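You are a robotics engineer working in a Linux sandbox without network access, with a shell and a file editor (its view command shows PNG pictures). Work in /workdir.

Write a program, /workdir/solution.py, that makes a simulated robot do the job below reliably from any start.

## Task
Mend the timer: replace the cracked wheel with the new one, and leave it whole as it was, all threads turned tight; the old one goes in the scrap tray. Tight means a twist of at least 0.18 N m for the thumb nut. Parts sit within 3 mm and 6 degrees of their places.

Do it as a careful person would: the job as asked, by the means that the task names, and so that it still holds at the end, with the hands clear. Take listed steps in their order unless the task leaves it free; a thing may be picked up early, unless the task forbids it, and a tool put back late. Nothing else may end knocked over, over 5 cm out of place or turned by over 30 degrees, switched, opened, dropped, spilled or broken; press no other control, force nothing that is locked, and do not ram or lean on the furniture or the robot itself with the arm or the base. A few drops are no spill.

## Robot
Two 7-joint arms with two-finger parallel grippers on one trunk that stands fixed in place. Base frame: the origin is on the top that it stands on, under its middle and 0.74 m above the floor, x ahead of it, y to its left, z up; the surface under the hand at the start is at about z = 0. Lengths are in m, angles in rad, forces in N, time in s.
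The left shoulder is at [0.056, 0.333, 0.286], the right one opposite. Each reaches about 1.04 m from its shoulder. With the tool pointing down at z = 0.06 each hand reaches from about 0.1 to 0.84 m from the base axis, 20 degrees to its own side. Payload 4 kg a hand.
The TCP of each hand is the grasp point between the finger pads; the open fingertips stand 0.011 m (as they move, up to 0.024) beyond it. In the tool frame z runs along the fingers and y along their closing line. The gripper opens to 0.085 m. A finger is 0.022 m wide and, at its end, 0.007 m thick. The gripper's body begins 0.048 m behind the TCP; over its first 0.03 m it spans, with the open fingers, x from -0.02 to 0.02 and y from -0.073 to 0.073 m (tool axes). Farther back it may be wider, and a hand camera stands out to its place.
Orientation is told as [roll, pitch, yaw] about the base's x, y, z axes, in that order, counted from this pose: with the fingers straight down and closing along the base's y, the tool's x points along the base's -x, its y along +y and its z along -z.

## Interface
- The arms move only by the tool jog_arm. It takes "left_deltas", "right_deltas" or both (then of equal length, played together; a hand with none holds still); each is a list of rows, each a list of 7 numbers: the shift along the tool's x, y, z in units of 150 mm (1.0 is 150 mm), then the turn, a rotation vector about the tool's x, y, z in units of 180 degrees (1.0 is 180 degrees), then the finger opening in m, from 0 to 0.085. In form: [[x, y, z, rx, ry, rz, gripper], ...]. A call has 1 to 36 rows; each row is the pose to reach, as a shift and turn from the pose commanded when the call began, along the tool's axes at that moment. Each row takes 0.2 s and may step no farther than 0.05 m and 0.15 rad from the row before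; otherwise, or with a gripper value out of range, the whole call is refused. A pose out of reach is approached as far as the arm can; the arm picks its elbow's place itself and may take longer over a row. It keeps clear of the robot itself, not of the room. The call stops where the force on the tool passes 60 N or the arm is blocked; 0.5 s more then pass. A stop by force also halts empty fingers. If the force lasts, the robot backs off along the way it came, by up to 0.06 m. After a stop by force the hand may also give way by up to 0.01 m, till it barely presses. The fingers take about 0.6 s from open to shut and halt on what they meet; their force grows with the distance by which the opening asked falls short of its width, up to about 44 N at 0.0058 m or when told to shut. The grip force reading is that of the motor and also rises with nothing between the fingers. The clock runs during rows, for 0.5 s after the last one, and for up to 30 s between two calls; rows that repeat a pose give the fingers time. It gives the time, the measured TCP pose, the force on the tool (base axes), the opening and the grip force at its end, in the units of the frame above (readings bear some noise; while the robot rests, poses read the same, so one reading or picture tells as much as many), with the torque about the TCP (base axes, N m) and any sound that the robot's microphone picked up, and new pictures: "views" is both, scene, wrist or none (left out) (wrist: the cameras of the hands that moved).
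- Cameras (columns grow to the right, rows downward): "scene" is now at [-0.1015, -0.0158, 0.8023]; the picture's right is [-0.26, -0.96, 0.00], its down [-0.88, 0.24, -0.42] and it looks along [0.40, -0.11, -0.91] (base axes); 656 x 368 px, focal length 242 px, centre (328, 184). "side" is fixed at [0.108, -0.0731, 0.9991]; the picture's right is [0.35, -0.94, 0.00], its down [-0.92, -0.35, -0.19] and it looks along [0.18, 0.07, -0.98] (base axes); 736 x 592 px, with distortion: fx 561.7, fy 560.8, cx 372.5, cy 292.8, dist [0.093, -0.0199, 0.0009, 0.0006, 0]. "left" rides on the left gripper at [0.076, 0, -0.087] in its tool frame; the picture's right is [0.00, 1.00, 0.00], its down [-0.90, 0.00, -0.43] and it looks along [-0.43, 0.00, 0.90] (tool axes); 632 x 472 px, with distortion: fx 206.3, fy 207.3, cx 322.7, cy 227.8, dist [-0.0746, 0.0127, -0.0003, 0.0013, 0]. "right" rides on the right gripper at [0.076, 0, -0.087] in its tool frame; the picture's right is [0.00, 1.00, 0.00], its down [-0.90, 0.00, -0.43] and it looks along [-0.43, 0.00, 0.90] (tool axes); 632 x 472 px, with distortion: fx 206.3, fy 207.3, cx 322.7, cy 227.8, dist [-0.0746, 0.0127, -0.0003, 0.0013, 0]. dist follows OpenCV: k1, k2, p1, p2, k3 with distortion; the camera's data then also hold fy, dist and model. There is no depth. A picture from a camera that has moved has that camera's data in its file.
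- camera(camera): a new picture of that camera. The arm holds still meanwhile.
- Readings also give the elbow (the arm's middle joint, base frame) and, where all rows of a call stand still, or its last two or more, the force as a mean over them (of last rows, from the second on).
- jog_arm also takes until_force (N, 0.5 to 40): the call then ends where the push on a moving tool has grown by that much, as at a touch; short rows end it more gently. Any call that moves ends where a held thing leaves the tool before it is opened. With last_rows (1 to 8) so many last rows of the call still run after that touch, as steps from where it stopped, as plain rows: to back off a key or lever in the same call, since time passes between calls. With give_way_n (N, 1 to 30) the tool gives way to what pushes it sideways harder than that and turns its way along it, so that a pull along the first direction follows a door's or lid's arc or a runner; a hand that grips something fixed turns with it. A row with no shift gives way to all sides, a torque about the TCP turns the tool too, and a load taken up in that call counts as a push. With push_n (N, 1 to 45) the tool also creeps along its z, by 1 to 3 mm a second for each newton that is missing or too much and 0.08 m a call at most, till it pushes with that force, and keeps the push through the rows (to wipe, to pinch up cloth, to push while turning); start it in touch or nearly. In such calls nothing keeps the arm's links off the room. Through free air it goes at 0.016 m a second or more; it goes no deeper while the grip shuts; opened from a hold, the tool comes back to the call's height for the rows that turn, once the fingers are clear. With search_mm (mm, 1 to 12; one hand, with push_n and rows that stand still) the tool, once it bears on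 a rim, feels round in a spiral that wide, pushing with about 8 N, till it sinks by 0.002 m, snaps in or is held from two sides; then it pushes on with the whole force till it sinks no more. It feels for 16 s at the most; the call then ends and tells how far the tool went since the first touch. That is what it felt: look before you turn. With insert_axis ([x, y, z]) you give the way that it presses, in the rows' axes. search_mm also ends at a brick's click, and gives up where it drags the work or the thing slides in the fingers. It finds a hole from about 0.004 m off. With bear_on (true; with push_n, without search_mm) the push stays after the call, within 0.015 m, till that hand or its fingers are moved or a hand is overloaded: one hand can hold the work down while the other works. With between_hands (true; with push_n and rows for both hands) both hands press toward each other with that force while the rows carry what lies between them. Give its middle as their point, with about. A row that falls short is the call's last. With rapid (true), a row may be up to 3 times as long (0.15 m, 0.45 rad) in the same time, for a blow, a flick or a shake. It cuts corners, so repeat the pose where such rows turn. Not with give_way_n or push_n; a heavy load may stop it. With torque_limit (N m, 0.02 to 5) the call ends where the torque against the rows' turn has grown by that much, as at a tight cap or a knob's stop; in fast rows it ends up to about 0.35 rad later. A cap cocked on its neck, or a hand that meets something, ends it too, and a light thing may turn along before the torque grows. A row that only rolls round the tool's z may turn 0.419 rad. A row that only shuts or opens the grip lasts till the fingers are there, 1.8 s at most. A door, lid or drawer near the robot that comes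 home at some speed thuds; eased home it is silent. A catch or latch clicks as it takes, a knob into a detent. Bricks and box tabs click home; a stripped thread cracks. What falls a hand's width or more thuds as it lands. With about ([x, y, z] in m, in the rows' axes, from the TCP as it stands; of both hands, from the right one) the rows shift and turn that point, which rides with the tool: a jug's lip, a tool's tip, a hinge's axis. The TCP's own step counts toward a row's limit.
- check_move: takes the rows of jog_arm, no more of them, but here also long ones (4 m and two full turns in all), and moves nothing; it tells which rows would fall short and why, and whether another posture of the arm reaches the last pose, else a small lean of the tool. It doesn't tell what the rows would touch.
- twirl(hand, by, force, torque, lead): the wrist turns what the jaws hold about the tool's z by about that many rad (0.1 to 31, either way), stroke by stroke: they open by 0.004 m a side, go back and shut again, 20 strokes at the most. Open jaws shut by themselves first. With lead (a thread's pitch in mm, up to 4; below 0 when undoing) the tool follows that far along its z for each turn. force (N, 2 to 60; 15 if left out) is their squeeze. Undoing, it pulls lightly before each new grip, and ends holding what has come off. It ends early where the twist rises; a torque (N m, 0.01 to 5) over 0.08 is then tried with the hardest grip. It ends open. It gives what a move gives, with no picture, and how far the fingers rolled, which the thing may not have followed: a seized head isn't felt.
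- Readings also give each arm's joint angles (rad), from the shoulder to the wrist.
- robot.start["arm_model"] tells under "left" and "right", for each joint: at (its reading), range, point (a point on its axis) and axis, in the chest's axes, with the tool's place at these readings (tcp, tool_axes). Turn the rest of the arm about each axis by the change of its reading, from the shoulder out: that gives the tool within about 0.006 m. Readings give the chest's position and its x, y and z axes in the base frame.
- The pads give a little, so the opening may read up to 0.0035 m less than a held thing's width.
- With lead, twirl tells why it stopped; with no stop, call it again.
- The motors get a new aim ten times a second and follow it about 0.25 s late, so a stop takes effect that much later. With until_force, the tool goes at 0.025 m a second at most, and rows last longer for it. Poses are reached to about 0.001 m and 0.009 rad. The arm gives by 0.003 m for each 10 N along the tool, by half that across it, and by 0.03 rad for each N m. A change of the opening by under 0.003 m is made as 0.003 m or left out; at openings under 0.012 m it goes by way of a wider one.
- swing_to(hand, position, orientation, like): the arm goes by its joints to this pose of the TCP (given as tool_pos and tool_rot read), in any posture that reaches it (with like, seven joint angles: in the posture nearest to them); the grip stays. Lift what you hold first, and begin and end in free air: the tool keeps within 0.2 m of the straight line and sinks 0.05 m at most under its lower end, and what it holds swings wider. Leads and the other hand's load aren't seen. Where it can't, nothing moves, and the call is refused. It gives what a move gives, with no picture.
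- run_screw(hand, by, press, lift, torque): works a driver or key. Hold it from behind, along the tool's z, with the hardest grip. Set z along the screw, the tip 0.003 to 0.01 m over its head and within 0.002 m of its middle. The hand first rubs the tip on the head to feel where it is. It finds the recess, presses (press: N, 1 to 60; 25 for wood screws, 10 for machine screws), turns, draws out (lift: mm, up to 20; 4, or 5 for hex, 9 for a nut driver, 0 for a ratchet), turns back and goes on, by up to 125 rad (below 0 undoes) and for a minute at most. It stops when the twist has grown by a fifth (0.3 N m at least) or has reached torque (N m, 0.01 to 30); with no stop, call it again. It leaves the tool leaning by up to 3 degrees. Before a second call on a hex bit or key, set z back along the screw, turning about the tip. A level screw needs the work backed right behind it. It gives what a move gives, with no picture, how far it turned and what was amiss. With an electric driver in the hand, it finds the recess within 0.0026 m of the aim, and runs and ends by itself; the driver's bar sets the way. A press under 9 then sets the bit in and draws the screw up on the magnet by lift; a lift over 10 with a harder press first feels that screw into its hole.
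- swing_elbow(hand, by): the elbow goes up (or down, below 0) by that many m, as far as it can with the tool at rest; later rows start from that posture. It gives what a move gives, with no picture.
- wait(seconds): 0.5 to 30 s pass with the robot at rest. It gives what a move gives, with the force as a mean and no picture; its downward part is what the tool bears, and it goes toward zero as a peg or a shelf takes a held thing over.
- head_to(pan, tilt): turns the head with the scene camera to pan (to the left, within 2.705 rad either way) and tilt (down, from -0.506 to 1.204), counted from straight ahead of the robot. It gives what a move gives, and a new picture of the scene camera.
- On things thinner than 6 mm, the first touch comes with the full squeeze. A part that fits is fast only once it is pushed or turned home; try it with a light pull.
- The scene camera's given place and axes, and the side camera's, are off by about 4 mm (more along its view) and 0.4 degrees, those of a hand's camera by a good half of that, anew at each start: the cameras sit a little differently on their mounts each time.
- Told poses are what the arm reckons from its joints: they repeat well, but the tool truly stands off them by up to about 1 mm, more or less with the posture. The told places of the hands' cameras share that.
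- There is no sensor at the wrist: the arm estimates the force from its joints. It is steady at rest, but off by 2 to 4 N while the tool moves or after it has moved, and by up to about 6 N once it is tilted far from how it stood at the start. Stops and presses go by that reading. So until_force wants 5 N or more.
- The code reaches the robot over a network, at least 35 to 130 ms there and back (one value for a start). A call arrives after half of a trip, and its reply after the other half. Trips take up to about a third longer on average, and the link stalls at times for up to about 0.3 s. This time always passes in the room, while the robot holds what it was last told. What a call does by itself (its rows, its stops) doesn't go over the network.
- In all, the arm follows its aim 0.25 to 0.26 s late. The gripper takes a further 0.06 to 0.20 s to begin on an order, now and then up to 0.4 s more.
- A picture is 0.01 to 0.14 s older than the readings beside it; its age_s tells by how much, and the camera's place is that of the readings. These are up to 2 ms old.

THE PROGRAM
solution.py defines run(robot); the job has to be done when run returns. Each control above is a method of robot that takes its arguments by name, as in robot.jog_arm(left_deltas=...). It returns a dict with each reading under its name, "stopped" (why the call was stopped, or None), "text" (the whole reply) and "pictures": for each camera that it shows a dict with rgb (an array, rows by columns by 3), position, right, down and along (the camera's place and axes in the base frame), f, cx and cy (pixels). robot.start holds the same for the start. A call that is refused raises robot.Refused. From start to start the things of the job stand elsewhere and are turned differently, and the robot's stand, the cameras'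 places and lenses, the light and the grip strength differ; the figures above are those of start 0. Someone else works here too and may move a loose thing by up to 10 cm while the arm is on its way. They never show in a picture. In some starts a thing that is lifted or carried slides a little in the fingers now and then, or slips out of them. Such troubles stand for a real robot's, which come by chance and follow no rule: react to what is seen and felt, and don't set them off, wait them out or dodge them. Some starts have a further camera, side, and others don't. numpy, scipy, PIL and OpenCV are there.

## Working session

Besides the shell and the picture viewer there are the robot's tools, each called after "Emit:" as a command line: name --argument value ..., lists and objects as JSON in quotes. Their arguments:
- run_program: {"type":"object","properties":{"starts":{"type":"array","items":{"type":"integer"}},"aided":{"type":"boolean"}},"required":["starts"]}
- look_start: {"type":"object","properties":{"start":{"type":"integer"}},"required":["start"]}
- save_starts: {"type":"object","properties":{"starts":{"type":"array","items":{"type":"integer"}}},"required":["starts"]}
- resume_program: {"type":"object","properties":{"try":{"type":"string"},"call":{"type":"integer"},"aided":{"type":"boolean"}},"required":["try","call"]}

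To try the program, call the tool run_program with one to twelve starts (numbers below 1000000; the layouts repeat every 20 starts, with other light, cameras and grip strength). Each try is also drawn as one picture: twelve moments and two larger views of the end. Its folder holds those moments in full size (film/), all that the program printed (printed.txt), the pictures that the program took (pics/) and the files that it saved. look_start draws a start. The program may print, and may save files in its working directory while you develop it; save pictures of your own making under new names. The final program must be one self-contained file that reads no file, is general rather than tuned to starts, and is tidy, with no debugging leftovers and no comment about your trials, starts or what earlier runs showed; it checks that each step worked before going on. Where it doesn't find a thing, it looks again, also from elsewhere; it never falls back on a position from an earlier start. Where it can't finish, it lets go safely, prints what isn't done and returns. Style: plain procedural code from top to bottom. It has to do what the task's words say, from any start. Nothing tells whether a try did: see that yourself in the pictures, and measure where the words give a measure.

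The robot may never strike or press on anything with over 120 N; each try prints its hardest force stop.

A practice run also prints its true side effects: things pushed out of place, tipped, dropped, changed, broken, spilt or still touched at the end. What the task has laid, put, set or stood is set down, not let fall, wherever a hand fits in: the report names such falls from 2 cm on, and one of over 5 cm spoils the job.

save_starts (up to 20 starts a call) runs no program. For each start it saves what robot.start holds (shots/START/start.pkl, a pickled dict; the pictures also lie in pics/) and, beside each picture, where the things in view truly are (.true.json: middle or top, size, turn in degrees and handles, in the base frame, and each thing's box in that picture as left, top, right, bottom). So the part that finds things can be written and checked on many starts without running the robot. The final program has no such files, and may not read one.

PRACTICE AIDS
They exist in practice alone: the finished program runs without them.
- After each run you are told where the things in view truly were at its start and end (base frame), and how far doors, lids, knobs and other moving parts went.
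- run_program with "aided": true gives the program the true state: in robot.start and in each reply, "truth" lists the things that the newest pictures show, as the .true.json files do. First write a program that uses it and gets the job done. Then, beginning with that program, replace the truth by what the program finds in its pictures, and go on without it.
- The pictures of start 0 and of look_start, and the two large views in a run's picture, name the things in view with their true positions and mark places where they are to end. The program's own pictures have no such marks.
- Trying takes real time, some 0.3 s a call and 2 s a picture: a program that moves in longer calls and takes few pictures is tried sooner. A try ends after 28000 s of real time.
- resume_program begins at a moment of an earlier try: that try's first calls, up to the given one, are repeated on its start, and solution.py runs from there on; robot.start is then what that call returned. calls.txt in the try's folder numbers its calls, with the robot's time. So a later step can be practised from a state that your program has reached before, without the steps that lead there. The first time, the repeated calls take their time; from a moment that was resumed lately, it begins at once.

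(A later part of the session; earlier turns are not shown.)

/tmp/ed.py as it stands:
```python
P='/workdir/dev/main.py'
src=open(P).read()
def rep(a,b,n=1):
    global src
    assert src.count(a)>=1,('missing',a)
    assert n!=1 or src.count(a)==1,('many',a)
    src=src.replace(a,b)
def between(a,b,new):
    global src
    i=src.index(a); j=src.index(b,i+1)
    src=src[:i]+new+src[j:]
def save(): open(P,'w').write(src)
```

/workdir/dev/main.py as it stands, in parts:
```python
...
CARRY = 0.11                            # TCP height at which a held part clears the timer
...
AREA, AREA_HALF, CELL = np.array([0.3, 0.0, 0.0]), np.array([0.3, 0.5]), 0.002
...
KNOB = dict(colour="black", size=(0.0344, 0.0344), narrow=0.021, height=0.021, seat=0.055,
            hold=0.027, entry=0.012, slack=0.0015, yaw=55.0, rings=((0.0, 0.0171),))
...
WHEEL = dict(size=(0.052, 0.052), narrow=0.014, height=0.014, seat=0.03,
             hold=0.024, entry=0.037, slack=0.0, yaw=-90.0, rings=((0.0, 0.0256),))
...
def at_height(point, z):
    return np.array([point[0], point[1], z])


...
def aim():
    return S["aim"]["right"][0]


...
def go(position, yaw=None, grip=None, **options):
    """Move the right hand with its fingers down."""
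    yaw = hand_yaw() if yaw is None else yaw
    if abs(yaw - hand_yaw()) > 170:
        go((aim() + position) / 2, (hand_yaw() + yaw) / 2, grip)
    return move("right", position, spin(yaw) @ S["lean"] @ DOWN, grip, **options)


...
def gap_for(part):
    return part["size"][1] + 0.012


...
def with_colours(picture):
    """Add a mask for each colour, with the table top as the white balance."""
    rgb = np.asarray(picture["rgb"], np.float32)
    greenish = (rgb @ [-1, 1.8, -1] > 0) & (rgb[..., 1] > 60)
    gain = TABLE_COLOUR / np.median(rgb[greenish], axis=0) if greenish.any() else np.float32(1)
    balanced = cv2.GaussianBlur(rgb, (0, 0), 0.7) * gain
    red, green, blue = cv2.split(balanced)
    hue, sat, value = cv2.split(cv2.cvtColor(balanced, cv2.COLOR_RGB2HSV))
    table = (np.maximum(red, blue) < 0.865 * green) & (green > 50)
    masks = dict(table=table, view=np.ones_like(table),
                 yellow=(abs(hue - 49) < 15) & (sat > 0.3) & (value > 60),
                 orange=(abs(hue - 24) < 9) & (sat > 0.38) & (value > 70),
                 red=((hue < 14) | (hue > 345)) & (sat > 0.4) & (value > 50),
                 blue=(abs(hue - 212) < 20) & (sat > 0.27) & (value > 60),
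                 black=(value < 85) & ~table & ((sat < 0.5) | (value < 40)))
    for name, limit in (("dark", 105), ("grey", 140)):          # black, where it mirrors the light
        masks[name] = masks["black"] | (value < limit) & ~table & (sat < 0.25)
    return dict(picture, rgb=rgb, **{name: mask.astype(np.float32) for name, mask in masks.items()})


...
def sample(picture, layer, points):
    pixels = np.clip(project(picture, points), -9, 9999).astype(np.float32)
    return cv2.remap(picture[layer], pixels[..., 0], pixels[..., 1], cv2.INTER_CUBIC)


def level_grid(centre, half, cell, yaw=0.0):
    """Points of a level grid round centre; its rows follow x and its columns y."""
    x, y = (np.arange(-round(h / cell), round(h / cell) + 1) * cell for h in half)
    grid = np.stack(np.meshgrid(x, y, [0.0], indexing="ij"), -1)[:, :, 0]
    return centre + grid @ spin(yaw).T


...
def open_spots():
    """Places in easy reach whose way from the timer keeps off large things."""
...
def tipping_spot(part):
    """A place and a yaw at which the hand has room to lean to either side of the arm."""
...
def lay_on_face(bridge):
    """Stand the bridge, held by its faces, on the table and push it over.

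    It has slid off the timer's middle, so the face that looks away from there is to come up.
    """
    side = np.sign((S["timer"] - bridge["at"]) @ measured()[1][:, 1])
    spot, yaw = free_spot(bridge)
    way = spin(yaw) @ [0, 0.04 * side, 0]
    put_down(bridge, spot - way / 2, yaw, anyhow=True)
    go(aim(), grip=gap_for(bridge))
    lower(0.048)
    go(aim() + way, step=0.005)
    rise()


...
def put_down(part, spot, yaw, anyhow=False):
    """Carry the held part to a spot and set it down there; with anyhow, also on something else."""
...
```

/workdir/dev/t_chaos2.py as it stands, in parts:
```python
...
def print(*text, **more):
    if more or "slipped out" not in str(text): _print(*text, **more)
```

```bash
cd /workdir && for s in 62 74; do echo == $s; grep -n -E "=====|!!!!!|LIES|TRUE timer bridge|FORCED|best grip|put down|rough|camera" runs/033_start$s/log.txt | awk '/take the bridge off/{f=1} f' | head -64 | cut -c1-170 | awk '/camera/{printf "%s ", $1; next} {print}'; done
```

```text
== 62
557:    ===== take the bridge off
559:#347 561:#349 575:        TRUE timer bridge ([0.29, 0.1, 0.05], -90.0, 0)
577:        TRUE timer bridge ([0.29, 0.1, 0.091], -90.0, 0)
579:        TRUE timer bridge ([0.259, 0.1, 0.09], -90.0, 0)
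580:    FORCED DROP bridge [0.2588 0.099  0.1105]
582:        TRUE timer bridge ([0.246, 0.1, 0.038], -87.0, 26)
586:    !!!!! the bridge slipped out of the fingers
588:    ===== take the bridge off
590:#363 593:#365 595:#367 598:#370 599:    rough [0.2467 0.0998 0.0367] [(93, array([0.2486, 0.0595])), (93, array([0.2486, 0.0431]))]
604:    LIES bridge awkwardly [0.2467 0.0998 0.0367]
605:    best grip [  0.115 -87.173  -0.08    0.001]
610:        TRUE timer bridge ([0.246, 0.101, 0.039], -89.0, 27)
613:        TRUE timer bridge ([0.246, 0.101, 0.039], -88.0, 27)
616:        TRUE timer bridge ([0.239, 0.103, 0.046], -87.0, 67)
617:    !!!!! the bridge slipped out of the fingers
619:        TRUE timer bridge ([0.244, 0.104, 0.046], -88.0, 90)
624:    ===== take the bridge off
626:#383 628:#385 630:#387 632:#389 634:#391 637:#394 638:    !!!!! the bridge is not where it was seen
643:    ===== take the bridge off
645:#400 647:#402 649:#404 651:#406 653:#408 655:#410 657:#412 660:#415 661:    !!!!! the bridge is not where it was seen
666:    ===== take the bridge off
668:#421 670:#423 672:#425 674:#427 676:#429 678:#431 680:#433 683:#436 684:    !!!!! the bridge is not where it was seen
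689:    ===== take the bridge off
691:#442 693:#444 695:#446 697:#448 699:#450 701:#452 703:#454 706:#457 707:    !!!!! the bridge is not where it was seen
712:    ===== take the bridge off
714:#463 716:#465 718:#467 == 74
391:    ===== take the bridge off
393:#224 395:#226 409:        TRUE timer bridge ([0.289, 0.099, 0.05], -90.0, 0)
411:        TRUE timer bridge ([0.289, 0.099, 0.09], -90.0, 0)
413:        TRUE timer bridge ([0.27, 0.1, 0.089], -90.0, 0)
414:    FORCED DROP bridge [0.2698 0.0994 0.1098]
416:        TRUE timer bridge ([0.246, 0.1, 0.038], -87.0, 26)
419:    !!!!! the bridge slipped out of the fingers
421:    ===== take the bridge off
423:#240 426:#242 429:#245 430:    rough [0.2465 0.0934 0.0363] [(93, array([0.1886, 0.0411])), (93, array([0.1613, 0.0305]))]
433:#248 435:#250 438:#253 439:    rough [0.2461 0.1003 0.036 ] [(93, array([0.2505, 0.0596])), (93, array([0.2486, 0.0439]))]
444:    LIES bridge awkwardly [0.2461 0.1003 0.036 ]
445:    best grip [  0.125 -86.79   -0.08    0.002]
450:        TRUE timer bridge ([0.246, 0.1, 0.044], -88.0, 49)
453:        TRUE timer bridge ([0.246, 0.1, 0.046], -87.0, 90)
454:    !!!!! the right arm was stopped: stopped in row 1 (right hand): the held thing left the tool; the commanded pose is now the measured one
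460:    ===== take the bridge off
462:#265 464:#267 466:#269 468:#271 470:#273 472:#275 474:#277 477:#280 478:    !!!!! the bridge is not where it was seen
483:    ===== take the bridge off
485:#286 487:#288 489:#290 491:#292 493:#294 495:#296 497:#298 500:#301 501:    !!!!! the bridge is not where it was seen
506:    ===== take the bridge off
508:#307 510:#309 512:#311 514:#313 516:#315 518:#317 520:#319 523:#322 524:    !!!!! the bridge is not where it was seen
529:    ===== take the bridge off
531:#328 533:#330 535:#332 537:#334 539:#336 541:#338 543:#340 546:#343 547:    !!!!! the bridge is not where it was seen
552:    ===== take the bridge off
```

```bash
cd /workdir && grep -n -E "=====|!!!!!|LIES|TRUE winding|TRUE leaf|FORCED|best grip|put down|tipping|STOP" runs/033_start76/log.txt | head -90 | cut -c1-190
```

```text
1:    ===== raise the hands
9:        TRUE winding knob ([0.19, 0.1, 0.066], -90.0, 0)
11:        TRUE leaflet ([0.447, 0.069, 0.133], -105.0, 0)
19:    ===== find the timer
60:    ===== find the scrap tray
64:    ===== find the new wheel
67:    ===== bring the timer within reach
68:    ===== take the knob off
80:#31 jog_ l11 t52.4 [0.2004, 0.156, 0.0786] [-0.62, 0.52, -0.178] F[2.2, 1.6, 3.2] Mz 0.16 w 0.0 q[-0.6  1.   2.3  2.7] until_force STOP stopped in row 7 (left hand): the force on the tool
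100:        TRUE winding knob ([0.188, 0.101, 0.076], -90.0, 0)
102:        TRUE winding knob ([0.189, 0.1, 0.109], -90.0, 1)
104:        TRUE winding knob ([0.189, 0.008, 0.108], -91.0, 1)
105:    FORCED DROP knob [0.1887 0.0089 0.1247]
107:        TRUE winding knob ([0.109, -0.022, 0.011], -130.0, 180)
109:    !!!!! the knob slipped out of the fingers
117:    ===== take the knob off
144:    LIES knob upside down [ 0.1075 -0.0209  0.    ]
145:    best grip [   0.383 -105.       0.       0.   ]
150:        TRUE winding knob ([0.108, -0.021, 0.011], -131.0, 180)
153:        TRUE winding knob ([0.108, -0.021, 0.042], -131.0, 180)
155:        TRUE winding knob ([0.108, -0.021, 0.127], -131.0, 180)
156:    tipping spot 1.0376681750640273 [0.29 0.17 0.  ] -40
158:        TRUE winding knob ([0.29, 0.17, 0.126], -66.0, 180)
160:        TRUE winding knob ([0.29, 0.17, 0.021], -66.0, 180)
161:#86 jog_ r15 t136.3 [0.2902, 0.1708, 0.0245] [-0.002, 0.0, -0.696] F[-2.4, 1.3, 0.9] Mz 0.28 w 0.0351 q[0.9 0.9 1.4 0.9] until_force STOP stopped in row 10 (right hand): the force on the
162:        TRUE winding knob ([0.29, 0.17, 0.011], -66.0, 180)
163:#87 jog_ r8 t137.7 [0.2902, 0.1707, 0.0245] [-0.002, 0.0, -0.696] F[-1.9, 1.8, 0.8] Mz 0.27 w 0.0351 q[0.9 0.9 1.4 0.9] until_force STOP stopped in row 4 (right hand): the force on the t
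164:        TRUE winding knob ([0.291, 0.17, 0.011], -66.0, 180)
165:    put down at -0.0025
172:        TRUE winding knob ([0.29, 0.169, 0.011], -66.0, 180)
175:        TRUE winding knob ([0.291, 0.169, 0.041], -66.0, 180)
177:        TRUE winding knob ([0.29, 0.168, 0.126], -66.0, 180)
179:        TRUE winding knob ([0.295, 0.165, 0.126], -66.0, 180)
181:        TRUE winding knob ([0.279, 0.179, 0.132], -120.0, 95)
182:#99 jog_ r21 t158.0 [0.2945, 0.1748, 0.1376] [0.079, 0.95, -0.639] F[-0.3, 1.9, -0.7] Mz 0.33 w 0.0351 q[0.2 1.2 1.5 1.7] until_force STOP stopped in row 6 (right hand): the arm was bloc
183:        TRUE winding knob ([0.284, 0.184, 0.129], -118.0, 95)
184:#100 jog_ r36 t160.4 [0.3006, 0.1782, 0.1338] [0.129, 0.932, -0.602] F[0.4, 1.5, -0.4] Mz 0.4 w 0.0351 q[0.2 1.2 1.5 1.7] until_force STOP stopped in row 10 (right hand): the arm was blo
185:        TRUE winding knob ([0.291, 0.187, 0.125], -115.0, 96)
186:#101 jog_ r36 t162.9 [0.3047, 0.1819, 0.1326] [0.173, 0.922, -0.567] F[-0.2, 1.8, -1.1] Mz 0.35 w 0.0351 q[0.2 1.2 1.5 1.7] until_force STOP stopped in row 10 (right hand): the arm was b
187:        TRUE winding knob ([0.295, 0.191, 0.123], -113.0, 97)
188:        TRUE leaflet ([0.448, 0.071, 0.133], -105.0, 0)
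189:#102 jog_ r36 t165.3 [0.3079, 0.1844, 0.1312] [0.194, 0.913, -0.546] F[-0.1, 2.8, -0.4] Mz 0.48 w 0.0351 q[0.2 1.2 1.5 1.7] until_force STOP stopped in row 10 (right hand): the arm was b
190:        TRUE winding knob ([0.298, 0.193, 0.122], -112.0, 97)
191:        TRUE leaflet ([0.45, 0.073, 0.133], -105.0, 0)
192:#103 jog_ r36 t167.7 [0.3102, 0.186, 0.1305] [0.216, 0.908, -0.525] F[0.1, 2.8, -0.8] Mz 0.36 w 0.0351 q[0.2 1.2 1.5 1.7] until_force STOP stopped in row 10 (right hand): the arm was blo
193:        TRUE winding knob ([0.301, 0.195, 0.121], -110.0, 97)
194:#104 jog_ r36 t170.3 [0.3134, 0.1886, 0.1297] [0.243, 0.901, -0.51] F[0.0, 1.9, -0.8] Mz 0.34 w 0.0351 q[0.2 1.2 1.5 1.7] until_force STOP stopped in row 10 (right hand): the arm was blo
195:        TRUE winding knob ([0.304, 0.198, 0.121], -109.0, 98)
196:#105 jog_ r36 t172.8 [0.3153, 0.19, 0.129] [0.258, 0.894, -0.496] F[-0.5, 2.2, -0.1] Mz 0.19 w 0.0351 q[0.2 1.2 1.5 1.7] until_force STOP stopped in row 11 (right hand): the arm was bloc
197:        TRUE winding knob ([0.306, 0.199, 0.12], -107.0, 98)
198:        TRUE leaflet ([0.451, 0.074, 0.133], -105.0, 0)
199:#106 jog_ r36 t175.4 [0.3166, 0.1913, 0.1286] [0.269, 0.89, -0.489] F[-0.6, 1.8, 1.0] Mz 0.27 w 0.0351 q[0.2 1.2 1.5 1.7] until_force STOP stopped in row 10 (right hand): the arm was blo
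200:        TRUE winding knob ([0.307, 0.201, 0.119], -107.0, 98)
201:    put down at 0.1016
202:    !!!!! something lies where the knob was to go
204:        TRUE winding knob ([0.31, 0.169, 0.113], -30.0, 150)
206:        TRUE winding knob ([0.309, 0.17, 0.018], -30.0, 150)
207:#109 jog_ r15 t183.6 [0.3101, 0.17, 0.0334] [0.0, 0.003, 0.0] F[-2.2, -0.2, 1.6] Mz 0.1 w 0.0351 q[0.8 1.  1.4 1.6] until_force STOP stopped in row 5 (right hand): the force on the tool 
208:        TRUE winding knob ([0.309, 0.169, 0.017], -30.0, 150)
209:#110 jog_ r14 t184.9 [0.3101, 0.17, 0.0334] [0.0, 0.003, 0.0] F[-1.9, -0.6, 1.3] Mz 0.12 w 0.0351 q[0.8 1.  1.4 1.6] until_force STOP stopped in row 4 (right hand): the force on the tool
210:        TRUE winding knob ([0.309, 0.17, 0.017], -30.0, 150)
211:    put down at 0.0064
213:        TRUE winding knob ([0.298, 0.17, 0.011], -22.0, 180)
219:    ===== take the knob off
239:    LIES knob upside down [0.2967 0.1702 0.    ]
240:    best grip [  0.015 -15.      0.      0.   ]
245:        TRUE winding knob ([0.298, 0.169, 0.011], -22.0, 180)
247:        TRUE winding knob ([0.298, 0.17, 0.011], -22.0, 180)
249:        TRUE winding knob ([0.299, 0.17, 0.042], -19.0, 180)
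251:        TRUE winding knob ([0.298, 0.17, 0.127], -19.0, 180)
252:    tipping spot 1.0390620157122612 [0.3  0.17 0.  ] -40
254:        TRUE winding knob ([0.301, 0.17, 0.127], -44.0, 180)
256:        TRUE winding knob ([0.302, 0.169, 0.022], -44.0, 180)
257:#136 jog_ r15 t234.6 [0.3011, 0.1692, 0.0234] [0.002, 0.0, -0.7] F[-1.7, 1.0, 1.7] Mz 0.12 w 0.0349 q[1.  0.9 1.4 1.1] until_force STOP stopped in row 11 (right hand): the force on the t
258:        TRUE winding knob ([0.302, 0.169, 0.012], -44.0, 180)
259:#137 jog_ r7 t236.0 [0.3012, 0.1694, 0.0234] [0.004, 0.0, -0.7] F[-2.3, 0.5, 1.1] Mz 0.13 w 0.0349 q[1.  0.9 1.4 1.1] until_force STOP stopped in row 4 (right hand): the force on the too
260:    put down at -0.0036
262:        TRUE winding knob ([0.301, 0.169, 0.011], -43.0, 180)
268:        TRUE winding knob ([0.301, 0.17, 0.011], -43.0, 180)
270:        TRUE winding knob ([0.301, 0.169, 0.011], -43.0, 180)
272:        TRUE winding knob ([0.301, 0.17, 0.041], -43.0, 180)
274:        TRUE winding knob ([0.301, 0.169, 0.126], -43.0, 180)
276:        TRUE winding knob ([0.306, 0.166, 0.126], -43.0, 180)
278:        TRUE winding knob ([0.29, 0.179, 0.131], -72.0, 95)
279:#149 jog_ r21 t256.5 [0.3121, 0.1769, 0.1302] [0.073, 0.939, -0.648] F[1.3, 1.8, 0.1] Mz 0.37 w 0.0349 q[0.2 1.1 1.4 1.9] until_force STOP stopped in row 8 (right hand): the arm was bloc
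280:        TRUE winding knob ([0.302, 0.186, 0.121], -43.0, 96)
281:        TRUE leaflet ([0.45, 0.074, 0.133], -105.0, 0)
282:#150 jog_ r36 t259.9 [0.3273, 0.1791, 0.1367] [0.131, 0.93, -0.6] F[-0.6, 1.7, -0.2] Mz 0.17 w 0.0349 q[0.2 1.1 1.4 1.9] until_force STOP stopped in row 11 (right hand): the arm was bloc
283:        TRUE winding knob ([0.317, 0.188, 0.128], -25.0, 96)
284:        TRUE leaflet ([0.449, 0.073, 0.133], -105.0, 0)
```

```bash
cd /workdir && ls runs/033_start62/pics | grep png | tail -75 | head -24 | tr '\n' ' '; echo; ls runs/033_start76/pics | grep png | head -24 | tr '\n' ' '; python - <<'E'
import glob
from PIL import Image, ImageDraw
ps=sorted(glob.glob('/workdir/runs/033_start62/pics/*_right.png'))
ps=ps[-8:]
q=sorted(glob.glob('/workdir/runs/033_start76/pics/*_right.png'))
ps=[ps[0],ps[1],ps[2],ps[6],ps[7],q[11]]
W=Image.new('RGB',(632*3,472*2))
for i,p in enumerate(ps):
    im=Image.open(p); ImageDraw.Draw(im).text((5,5),p[-32:],fill='red'); W.paste(im,((i%3)*632,(i//3)*472))
W.save('/tmp/m.png')
E
```

```text
288_right.png 290_right.png 294_right.png 311_right.png 313_right.png 353_right.png 355_right.png 394_right.png 396_right.png 411_right.png 413_right.png 415_right.png 418_right.png 432_right.png 434_right.png 436_right.png 438_right.png 440_right.png 443_right.png 450_right.png 452_right.png 454_right.png 456_right.png 458_right.png 
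000_left.png 000_right.png 000_scene.png 000_side.png 007_scene.png 009_right.png 013_right.png 015_right.png 017_right.png 020_right.png 022_right.png 024_right.png 027_right.png 029_right.png 031_right.png 073_right.png 075_right.png 078_right.png 080_right.png 083_right.png 085_right.png 089_right.png 093_right.png 144_right.png 
```

View /tmp/m.png

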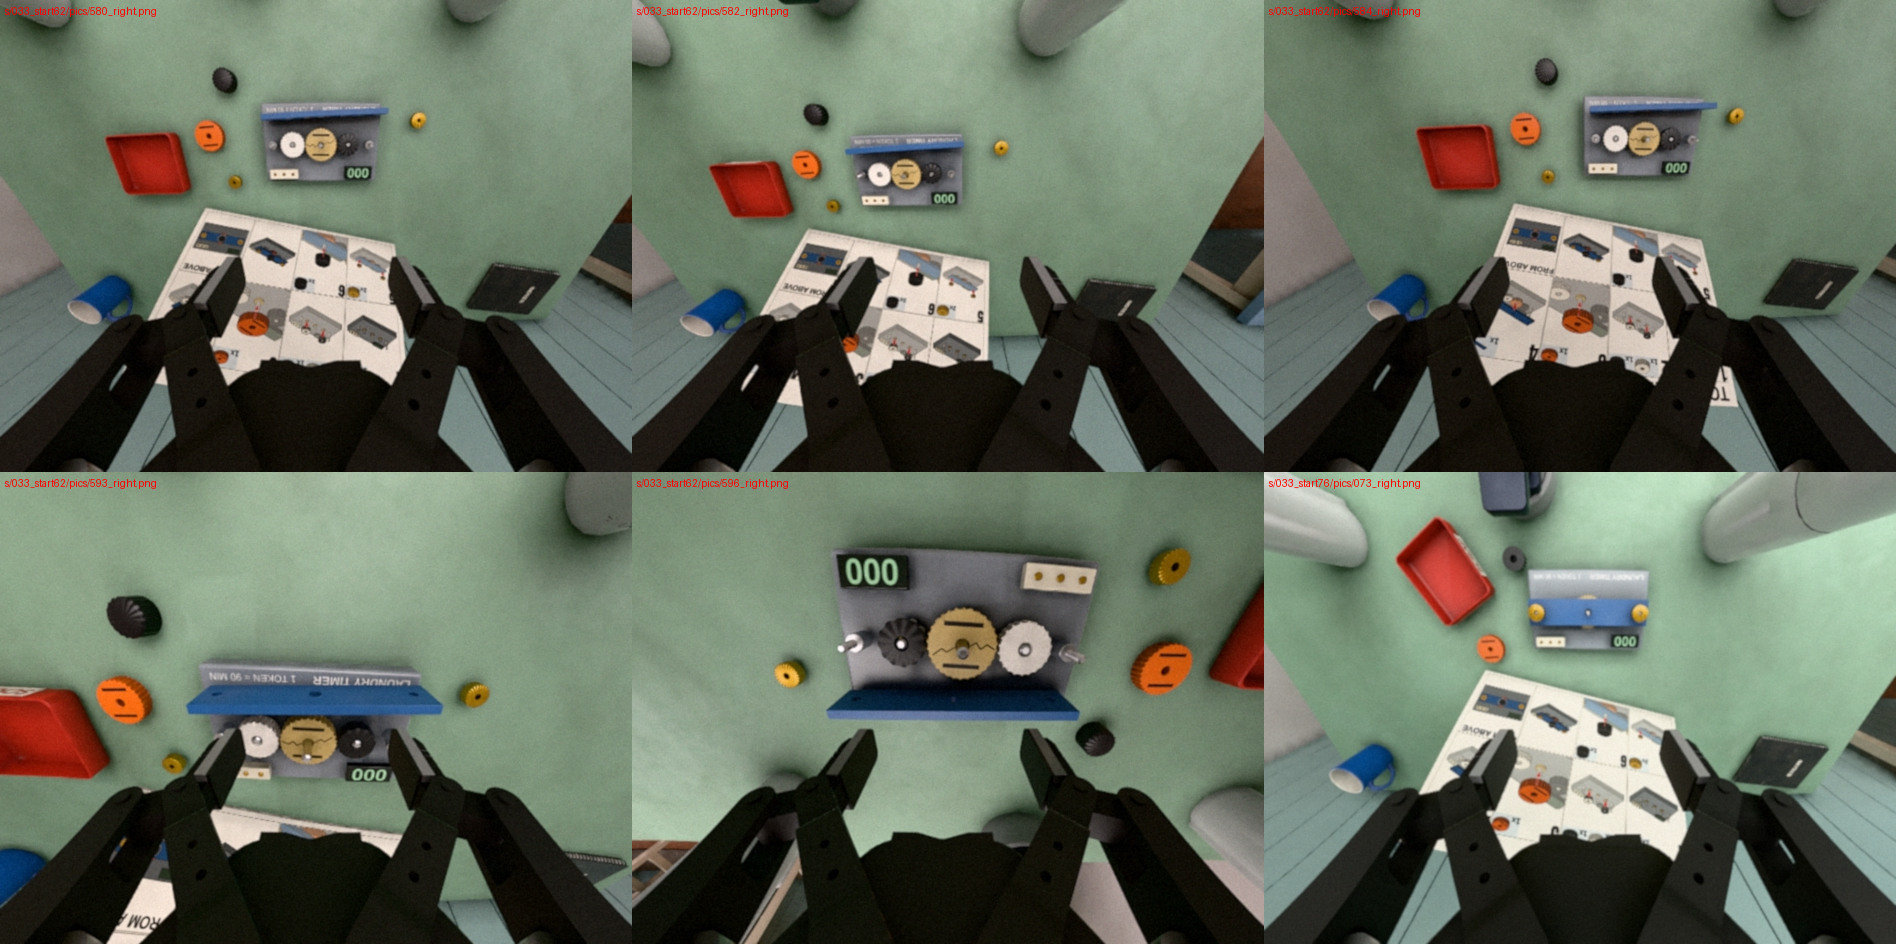

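```bash
cd /workdir && cat > /tmp/off.py <<'E'
import sys, glob, json, numpy as np, cv2
from PIL import Image
np.set_printoptions(precision=3,suppress=True,linewidth=200)
G={'note':lambda *a:print('   note',*a)}
exec(open('/workdir/dev/main.py').read(),G)
S=G['S']
def load(run,n):
    p=f'/workdir/runs/{run}/pics/{n}_right'
    j=json.load(open(p+'.json'))
    d={k:(np.array(v) if isinstance(v,list) else v) for k,v in j.items()}
    d['rgb']=np.array(Image.open(p+'.png').convert('RGB'))
    return G['with_colours'](d)
E
cat > /tmp/d1.py <<'E'
exec(open('/tmp/off.py').read())
S['failures']=3
B=G['BRIDGE']
ims=[]
for n in ('580','582','584','593','596'):
    pic=load('033_start62',n)
    for z in (0.004,0.044):
        print(n,z,[(b['at'],b['size'],round(b['yaw']),bool(b['on_table'])) for b in G['patches'](pic,B,z,2.0)])
    grid=G['level_grid'](np.array([0.27,0.1,0.044]),(0.12,0.2),0.002)
    rgb=G['sample'](pic,'rgb',grid); m=G['sample'](pic,'blue',grid)>0.5
    ims.append(np.hstack([rgb,np.dstack([m*255]*3)]))
Image.fromarray(np.clip(np.vstack(ims),0,255).astype(np.uint8)).resize((804,1210)).save('/tmp/m.png')
E
python /tmp/d1.py
```

```text
580 0.004 [(array([0.238, 0.099, 0.004]), array([0.224, 0.014]), 92, False)]
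580 0.044 [(array([0.241, 0.099, 0.044]), array([0.2  , 0.013]), 93, False)]
582 0.004 [(array([0.245, 0.085, 0.004]), array([0.224, 0.016]), 93, False)]
582 0.044 [(array([0.243, 0.094, 0.044]), array([0.202, 0.015]), 92, False)]
584 0.004 [(array([0.236, 0.117, 0.004]), array([0.224, 0.014]), 93, False)]
584 0.044 [(array([0.24 , 0.105, 0.044]), array([0.2  , 0.013]), 93, False)]
593 0.004 [(array([0.264, 0.098, 0.004]), array([0.279, 0.039]), 92, False), (array([0.264, 0.098, 0.004]), array([0.279, 0.039]), 92, False)]
593 0.044 [(array([0.244, 0.099, 0.044]), array([0.22 , 0.031]), 93, False), (array([0.244, 0.099, 0.044]), array([0.221, 0.031]), 93, False)]
596 0.004 [(array([0.217, 0.154, 0.004]), array([0.182, 0.027]), 93, True)]
596 0.044 []
```

View /tmp/m.png

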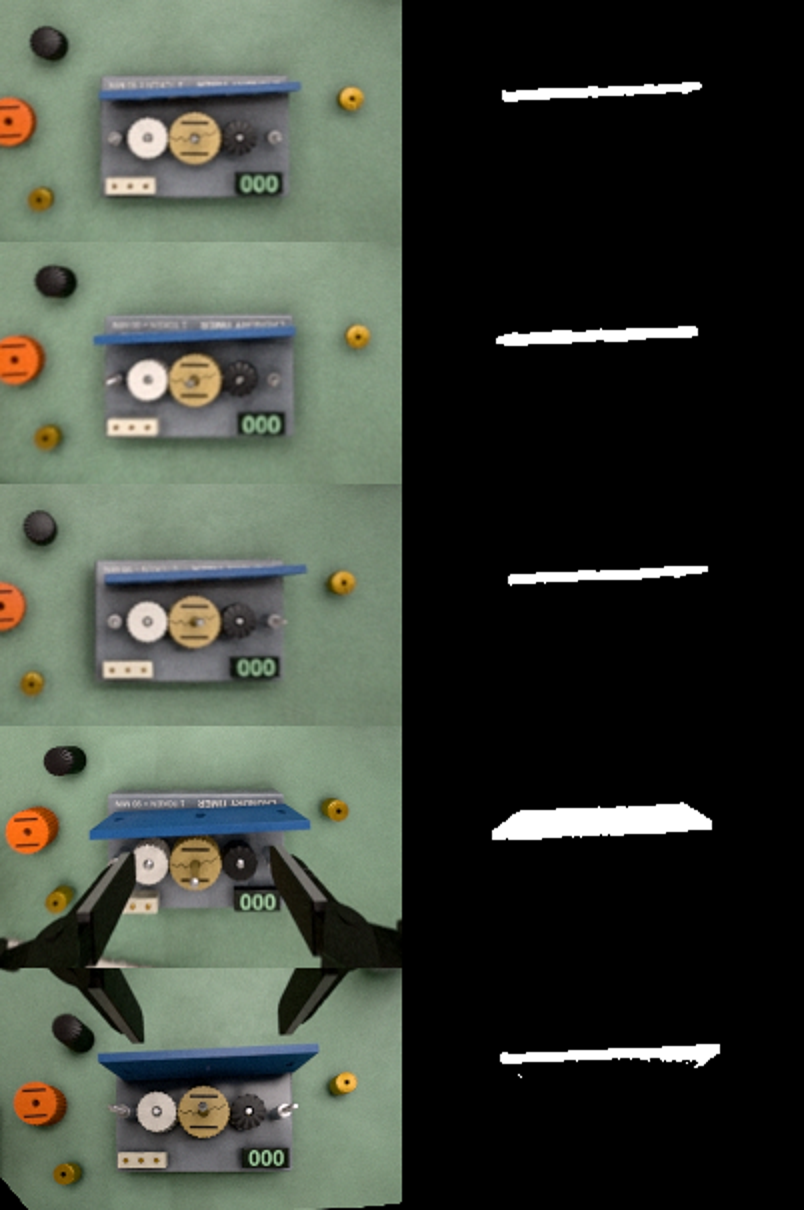

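```bash
cd /workdir && cat > /tmp/d2.py <<'E'
exec(open('/tmp/off.py').read())
def hsv(pic):
    rgb=pic['rgb']; greenish=(rgb@[-1,1.8,-1]>0)&(rgb[...,1]>60)
    gain=G['TABLE_COLOUR']/np.median(rgb[greenish],axis=0)
    return cv2.cvtColor(cv2.GaussianBlur(rgb,(0,0),0.7)*gain,cv2.COLOR_RGB2HSV)
pic=load('033_start62','596'); h=hsv(pic)
for (r,c) in ((222,320),(228,280),(232,400),(222,240),(170,272),(268,462),(100,240)): print((r,c),h[r-1:r+2,c-1:c+2].reshape(-1,3).mean(0))
ps=sorted(glob.glob('runs/033_start74/pics/*_right.png'))[-2:]+['runs/033_start62/pics/596_right.png','runs/030_start117/pics/320_right.png','runs/030_start117/pics/424_right.png']
ps+=[sorted(glob.glob(f'runs/032_start{s}/pics/*_right.png'))[-8] for s in (120,121,122,123,124,125,126,127,128,136,137)]
ims=[]
for p in ps:
    pic=load(p.split('/')[1],p.split('/')[-1][:3]); H,Sa,V=cv2.split(hsv(pic))
    new=(abs(H-212)<20)&(Sa>0.55)&(V>28)&(pic['blue']<0.5)
    im=pic['rgb'].copy(); im[new]=(255,0,255); ims.append(cv2.resize(im,(474,354)))
W=np.vstack([np.hstack(ims[i:i+4]) for i in range(0,16,4)])
Image.fromarray(W.astype(np.uint8)).save('/tmp/m.png')
E
python /tmp/d2.py
```

```text
(222, 320) [212.105   0.963  27.35 ]
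(228, 280) [206.007   0.933  52.218]
(232, 400) [205.927   0.911  53.62 ]
(222, 240) [205.659   0.931  48.352]
(170, 272) [ 73.095   0.083 125.648]
(268, 462) [37.185  0.112 52.526]
(100, 240) [105.712   0.49   36.481]
```

View /tmp/m.png

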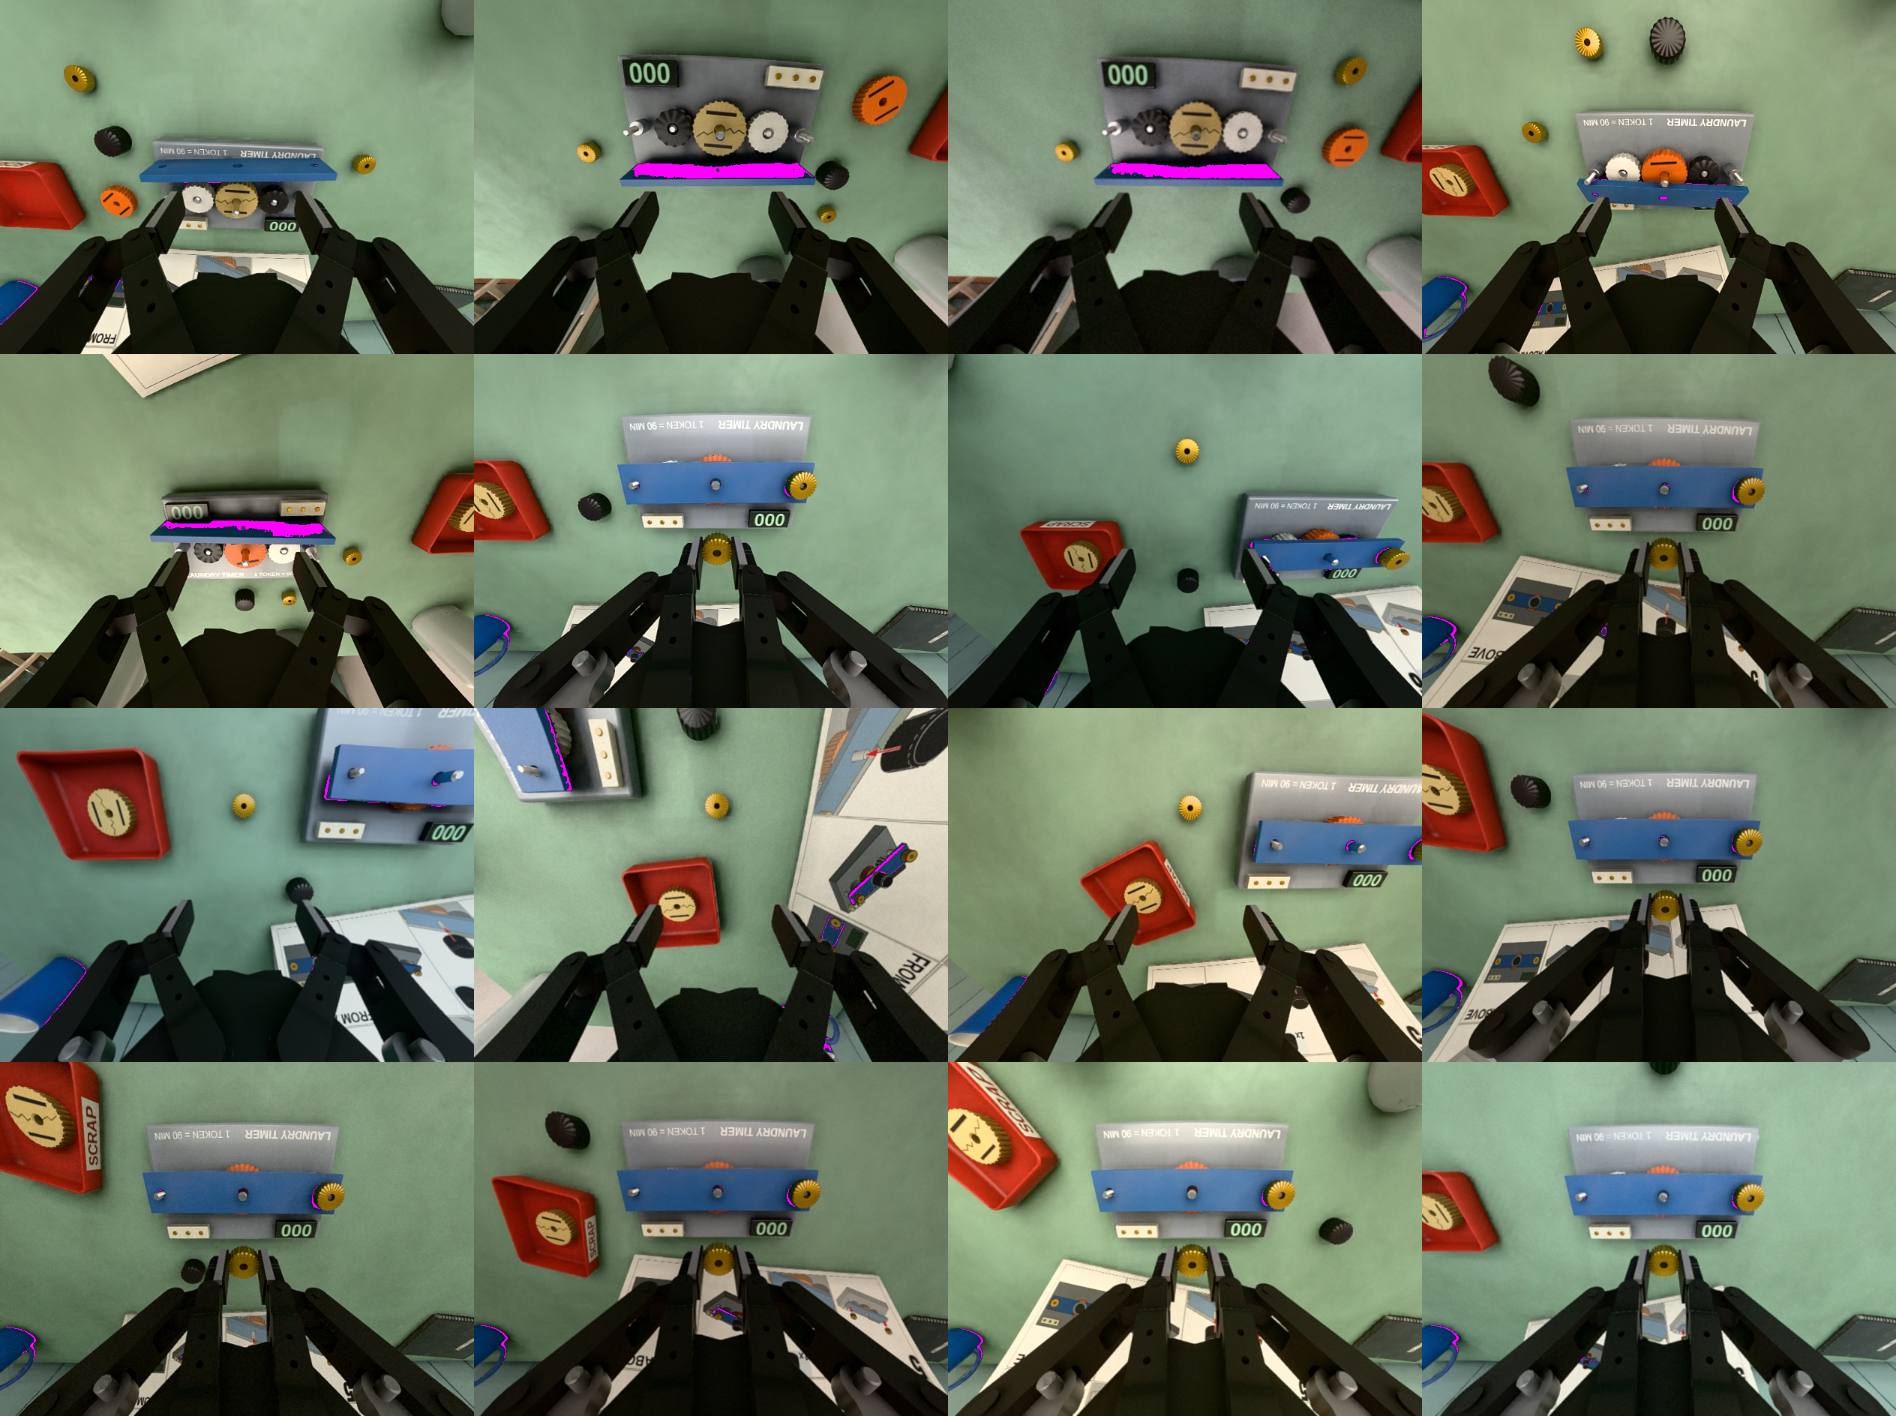

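```bash
cd /workdir && cp dev/main.py dev/main_v7.py && python - <<'E'
exec(open('/tmp/ed.py').read())
rep('''blue=(abs(hue - 212) < 20) & (sat > 0.27) & (value > 60),''','''blue=(abs(hue - 212) < 20) & (sat > 0.27) & (value > np.where(sat > 0.55, 28, 60)),''')
rep('''    put_down(bridge, spot - way / 2, yaw, anyhow=True)
    go(aim(), grip=gap_for(bridge))
''','''    put_down(bridge, spot - way / 2, yaw, anyhow=True)
    go(at_height(bridge["at"], CARRY), grip=gap_for(bridge))
''')
save()
E
cat > /tmp/d3.py <<'E'
exec(open('/tmp/off.py').read())
G['note']=lambda *a:None
O={'note':lambda *a:None}; exec(open('/workdir/dev/main_v7.py').read(),O)
for g in (G,O): g['S'].update(failures=0,parts=[])
import re
def raw(p):
    j=json.load(open(p[:-4]+'.json')); d={k:(np.array(v) if isinstance(v,list) else v) for k,v in j.items()}
    d['rgb']=np.array(Image.open(p).convert('RGB')); return d
for r in sorted(glob.glob('runs/032_start*')+glob.glob('runs/030_start*')):
    ps=sorted(glob.glob(r+'/pics/*_right.png')); out=[]
    for a,b in zip(ps,ps[1:]):
        ja,jb=(json.load(open(p[:-4]+'.json')) for p in (a,b))
        if not(abs(ja['position'][2]-0.197)<0.006 and abs(jb['position'][2]-0.197)<0.006 and abs(ja['right'][1])>0.8 and ja['right'][1]*jb['right'][1]<0 and int(a[-13:-10])>225): continue
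        mid=(np.array(ja['position'])+jb['position'])/2
        res=[]
        for g in (O,G):
            pics=[g['with_colours'](raw(p)) for p in (a,b)]
            res.append(g['rough_pose'](pics,g['BRIDGE'],np.array([mid[0],mid[1],0.046])))
        if res[0] and res[1] and res[0][0][2]>0.03: out.append(f"{a[-13:-10]} z {res[0][0][2]:.4f}->{res[1][0][2]:.4f} dxy {np.abs(res[0][0]-res[1][0])[:2].max():.4f}")
        elif (res[0] is None)!=(res[1] is None): out.append(f"{a[-13:-10]} {res[0] and res[0][0]} -> {res[1] and res[1][0]}")
        if len(out)>=2: break
    print(r[5:],out,flush=True)
S['failures']=3
print(G['rough_pose']([load('033_start62',n) for n in ('593','596')],G['BRIDGE'],np.array([0.241,0.1,0.04])))
E
timeout 560 python /tmp/d3.py
```

```text
030_start110 ['349 z 0.0502->0.0497 dxy 0.0003']
030_start111 ['284 z 0.0420->0.0418 dxy 0.0009']
030_start112 ['282 z 0.0400->0.0389 dxy 0.0005']
030_start113 ['282 z 0.0421->0.0411 dxy 0.0005']
030_start114 ['291 z 0.0460->0.0452 dxy 0.0004']
030_start115 ['340 z 0.0458->0.0457 dxy 0.0001']
030_start117 ['320 z 0.0468->0.0465 dxy 0.0005', '337 z 0.0474->0.0468 dxy 0.0000']
030_start118 ['306 z 0.0442->0.0442 dxy 0.0000']
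030_start119 ['287 z 0.0432->0.0428 dxy 0.0002']
032_start120 ['306 z 0.0398->0.0392 dxy 0.0005']
032_start121 ['301 z 0.0461->0.0461 dxy 0.0000']
032_start122 ['285 z 0.0507->0.0507 dxy 0.0000']
032_start123 ['302 z 0.0421->0.0420 dxy 0.0011']
032_start124 ['283 z 0.0479->0.0470 dxy 0.0005']
032_start125 ['290 z 0.0489->0.0489 dxy 0.0000']
032_start126 ['284 z 0.0450->0.0446 dxy 0.0002']
032_start127 ['282 z 0.0486->0.0479 dxy 0.0005']
032_start128 ['309 z 0.0411->0.0411 dxy 0.0000']
032_start136 ['299 z 0.0440->0.0428 dxy 0.0006']
032_start137 ['283 z 0.0479->0.0479 dxy 0.0000']
(array([0.244, 0.103, 0.041]), np.float64(92.59061676866548))
```

```bash
cd /workdir && cat > /tmp/d4.py <<'E'
exec(open('/tmp/off.py').read())
globals().update({k:v for k,v in G.items() if not k.startswith('__')})
class R: start=None
S.update(parts=[],failures=0,timer=np.array([0.19,0.1,0]),tray=dict(at=np.array([0.13,-0.142,0.03]),yaw=-149.0)); S['timer yaw']=0.0
knob=dict(KNOB,at=np.array([0.1075,-0.021,0]),turn=0.0,along=0); new=dict(WHEEL,at=np.array([0.257,-0.088,0]),turn=0.0,along=0)
S['parts']=[knob,new]
grid=level_grid(AREA,AREA_HALF,CELL); ims=[]
for n in ('073','075','078','080','083'):
    pic=load('033_start76',n); print(n,pic['position'])
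    if pic['position'][2]<0.3: continue
    table=cv2.medianBlur((sample(pic,'table',grid)>0.5).astype(np.uint8),5)
    S['free']=np.where(sample(pic,'view',grid)>0.99,table,S.get('free',table))
    print(tipping_spot(knob))
    im=np.clip(sample(pic,'rgb',grid),0,255).astype(np.uint8).copy(); im[S['free']==0]//=2
    for p in open_spots():
        c=np.round((p[:2]-AREA[:2]+AREA_HALF)/CELL).astype(int); im[c[0],c[1]]=(255,0,0)
    ims.append(im)
Image.fromarray(np.vstack([np.hstack(ims[:2]),np.hstack(ims[-2:])])).resize((1700,1020)).save('/tmp/m.png')
E
python /tmp/d4.py
```

```text
073 [0.174 0.101 0.407]
   note tipping spot 1.059249578975141 [0.29 0.17 0.  ] -40
(array([0.29, 0.17, 0.  ]), -40)
075 [0.173 0.009 0.406]
   note tipping spot 0.40706196799874306 [ 0.38 -0.31  0.  ] -90
(array([ 0.38, -0.31,  0.  ]), -90)
078 [0.274 0.    0.407]
   note tipping spot 1.0280309645459056 [0.29 0.18 0.  ] -30
(array([0.29, 0.18, 0.  ]), -30)
080 [ 0.303 -0.119  0.406]
   note tipping spot 1.1410930193960667 [0.29 0.18 0.  ] -40
(array([0.29, 0.18, 0.  ]), -40)
083 [0.253 0.181 0.407]
   note tipping spot 1.027637212537229 [0.29 0.18 0.  ] -30
(array([0.29, 0.18, 0.  ]), -30)
```

View /tmp/m.png

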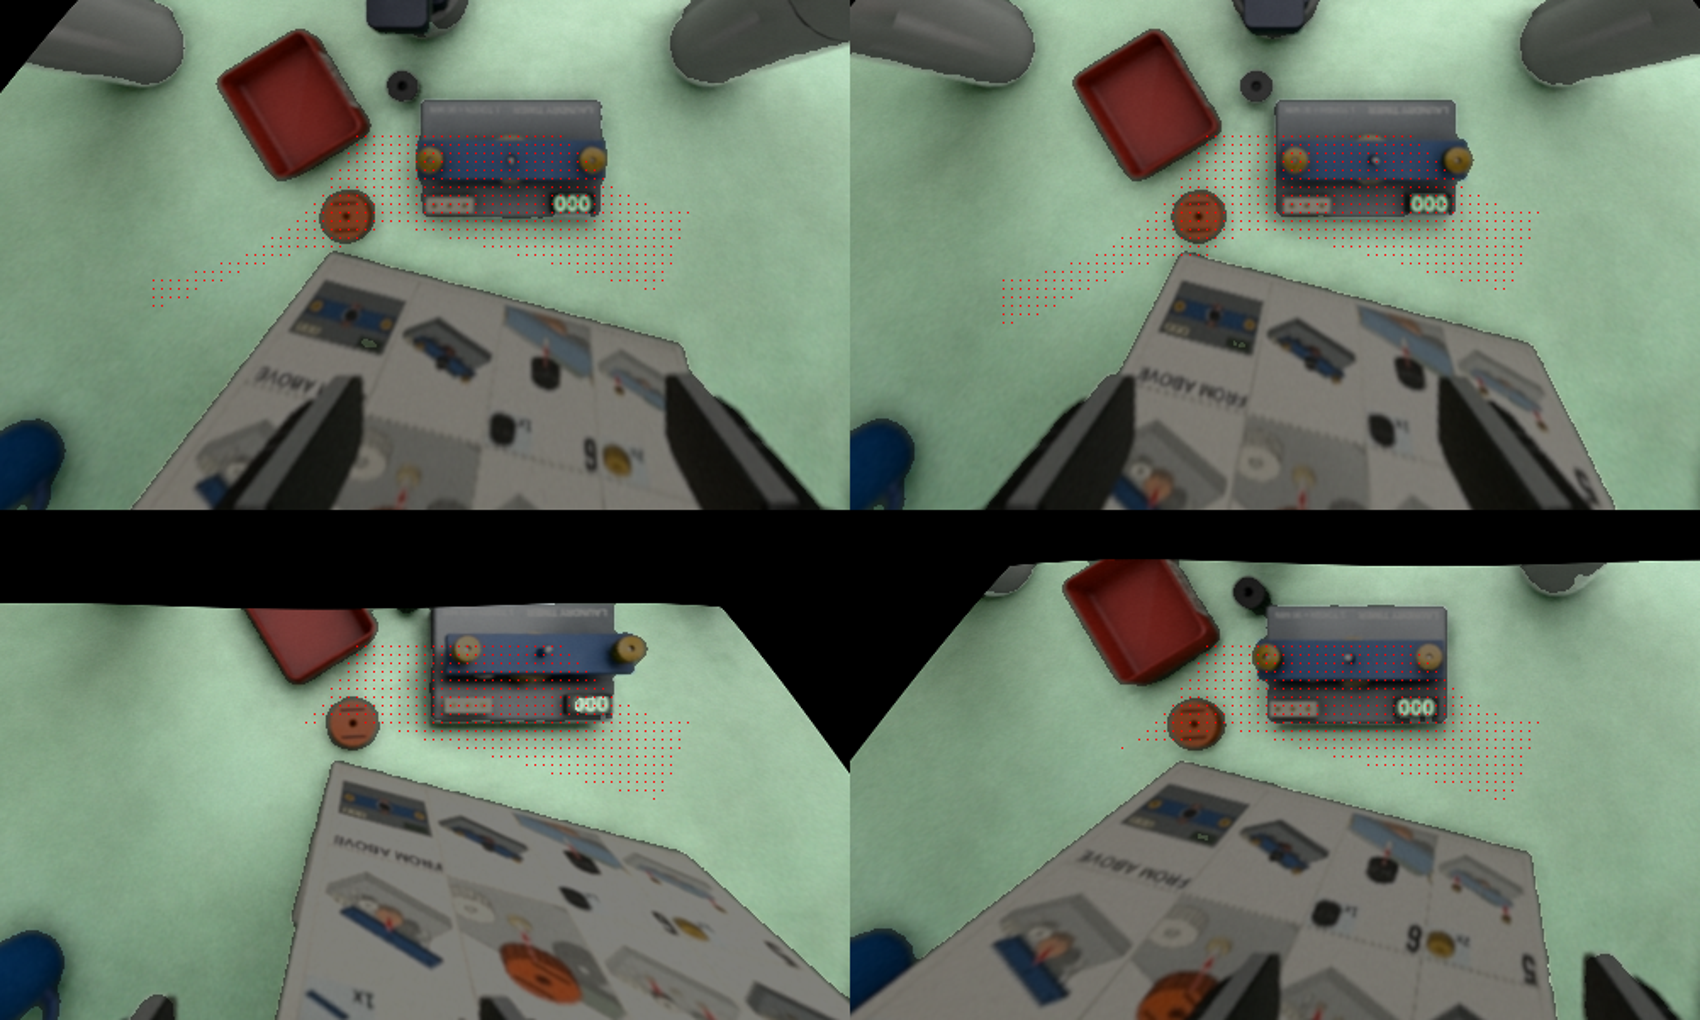

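```bash
cd /workdir && ls shots | tr '\n' ' '; python - <<'E'
import json,glob
f=sorted(glob.glob('/workdir/shots/16/**/*.true.json',recursive=True))[0]
for t in json.load(open(f)) if isinstance(json.load(open(f)),list) else json.load(open(f)).get('things',[]):
    if 'leaflet' in t['name'] or 'mug' in t['name']: print(t)
E
grep -h "blocked\|was bloc" runs/0[12]*/log.txt runs/03*/log.txt | wc -l; grep -l "was bloc" runs/*/log.txt; grep -h -A12 "lowered bridge" runs/0[23]*/log.txt | grep rough | awk '{print $4}' | tr -d ']' | sort | tr '\n' ' '
```

```text
0 1 10 11 12 13 14 15 16 17 18 19 2 3 4 5 6 7 8 9 {'name': 'leaflet', 'centre': [0.447, 0.07, 0.133], 'size': [0.42, 0.193, 0.265], 'yaw': -105.0, 'tilt': 0, 'foot_top_z': [0.0, 0.265], 'box': [-5, 83, 313, 355]}
{'name': 'porch mug', 'centre': [0.55, -0.45, 0.048], 'size': [0.116, 0.078, 0.095], 'yaw': 50.0, 'tilt': 0, 'foot_top_z': [0.0, 0.095], 'handles': [[0.584, -0.409, 0.056]]}
34
runs/013_start15/log.txt
runs/033_start76/log.txt
0.047 0.047 0.047 0.047 0.0477 0.0478 0.0479 0.048 0.048 0.048 0.048 0.048 0.0481 0.0482 0.0485 0.0486 0.0488 0.0488 0.0489 0.049 0.049 
```

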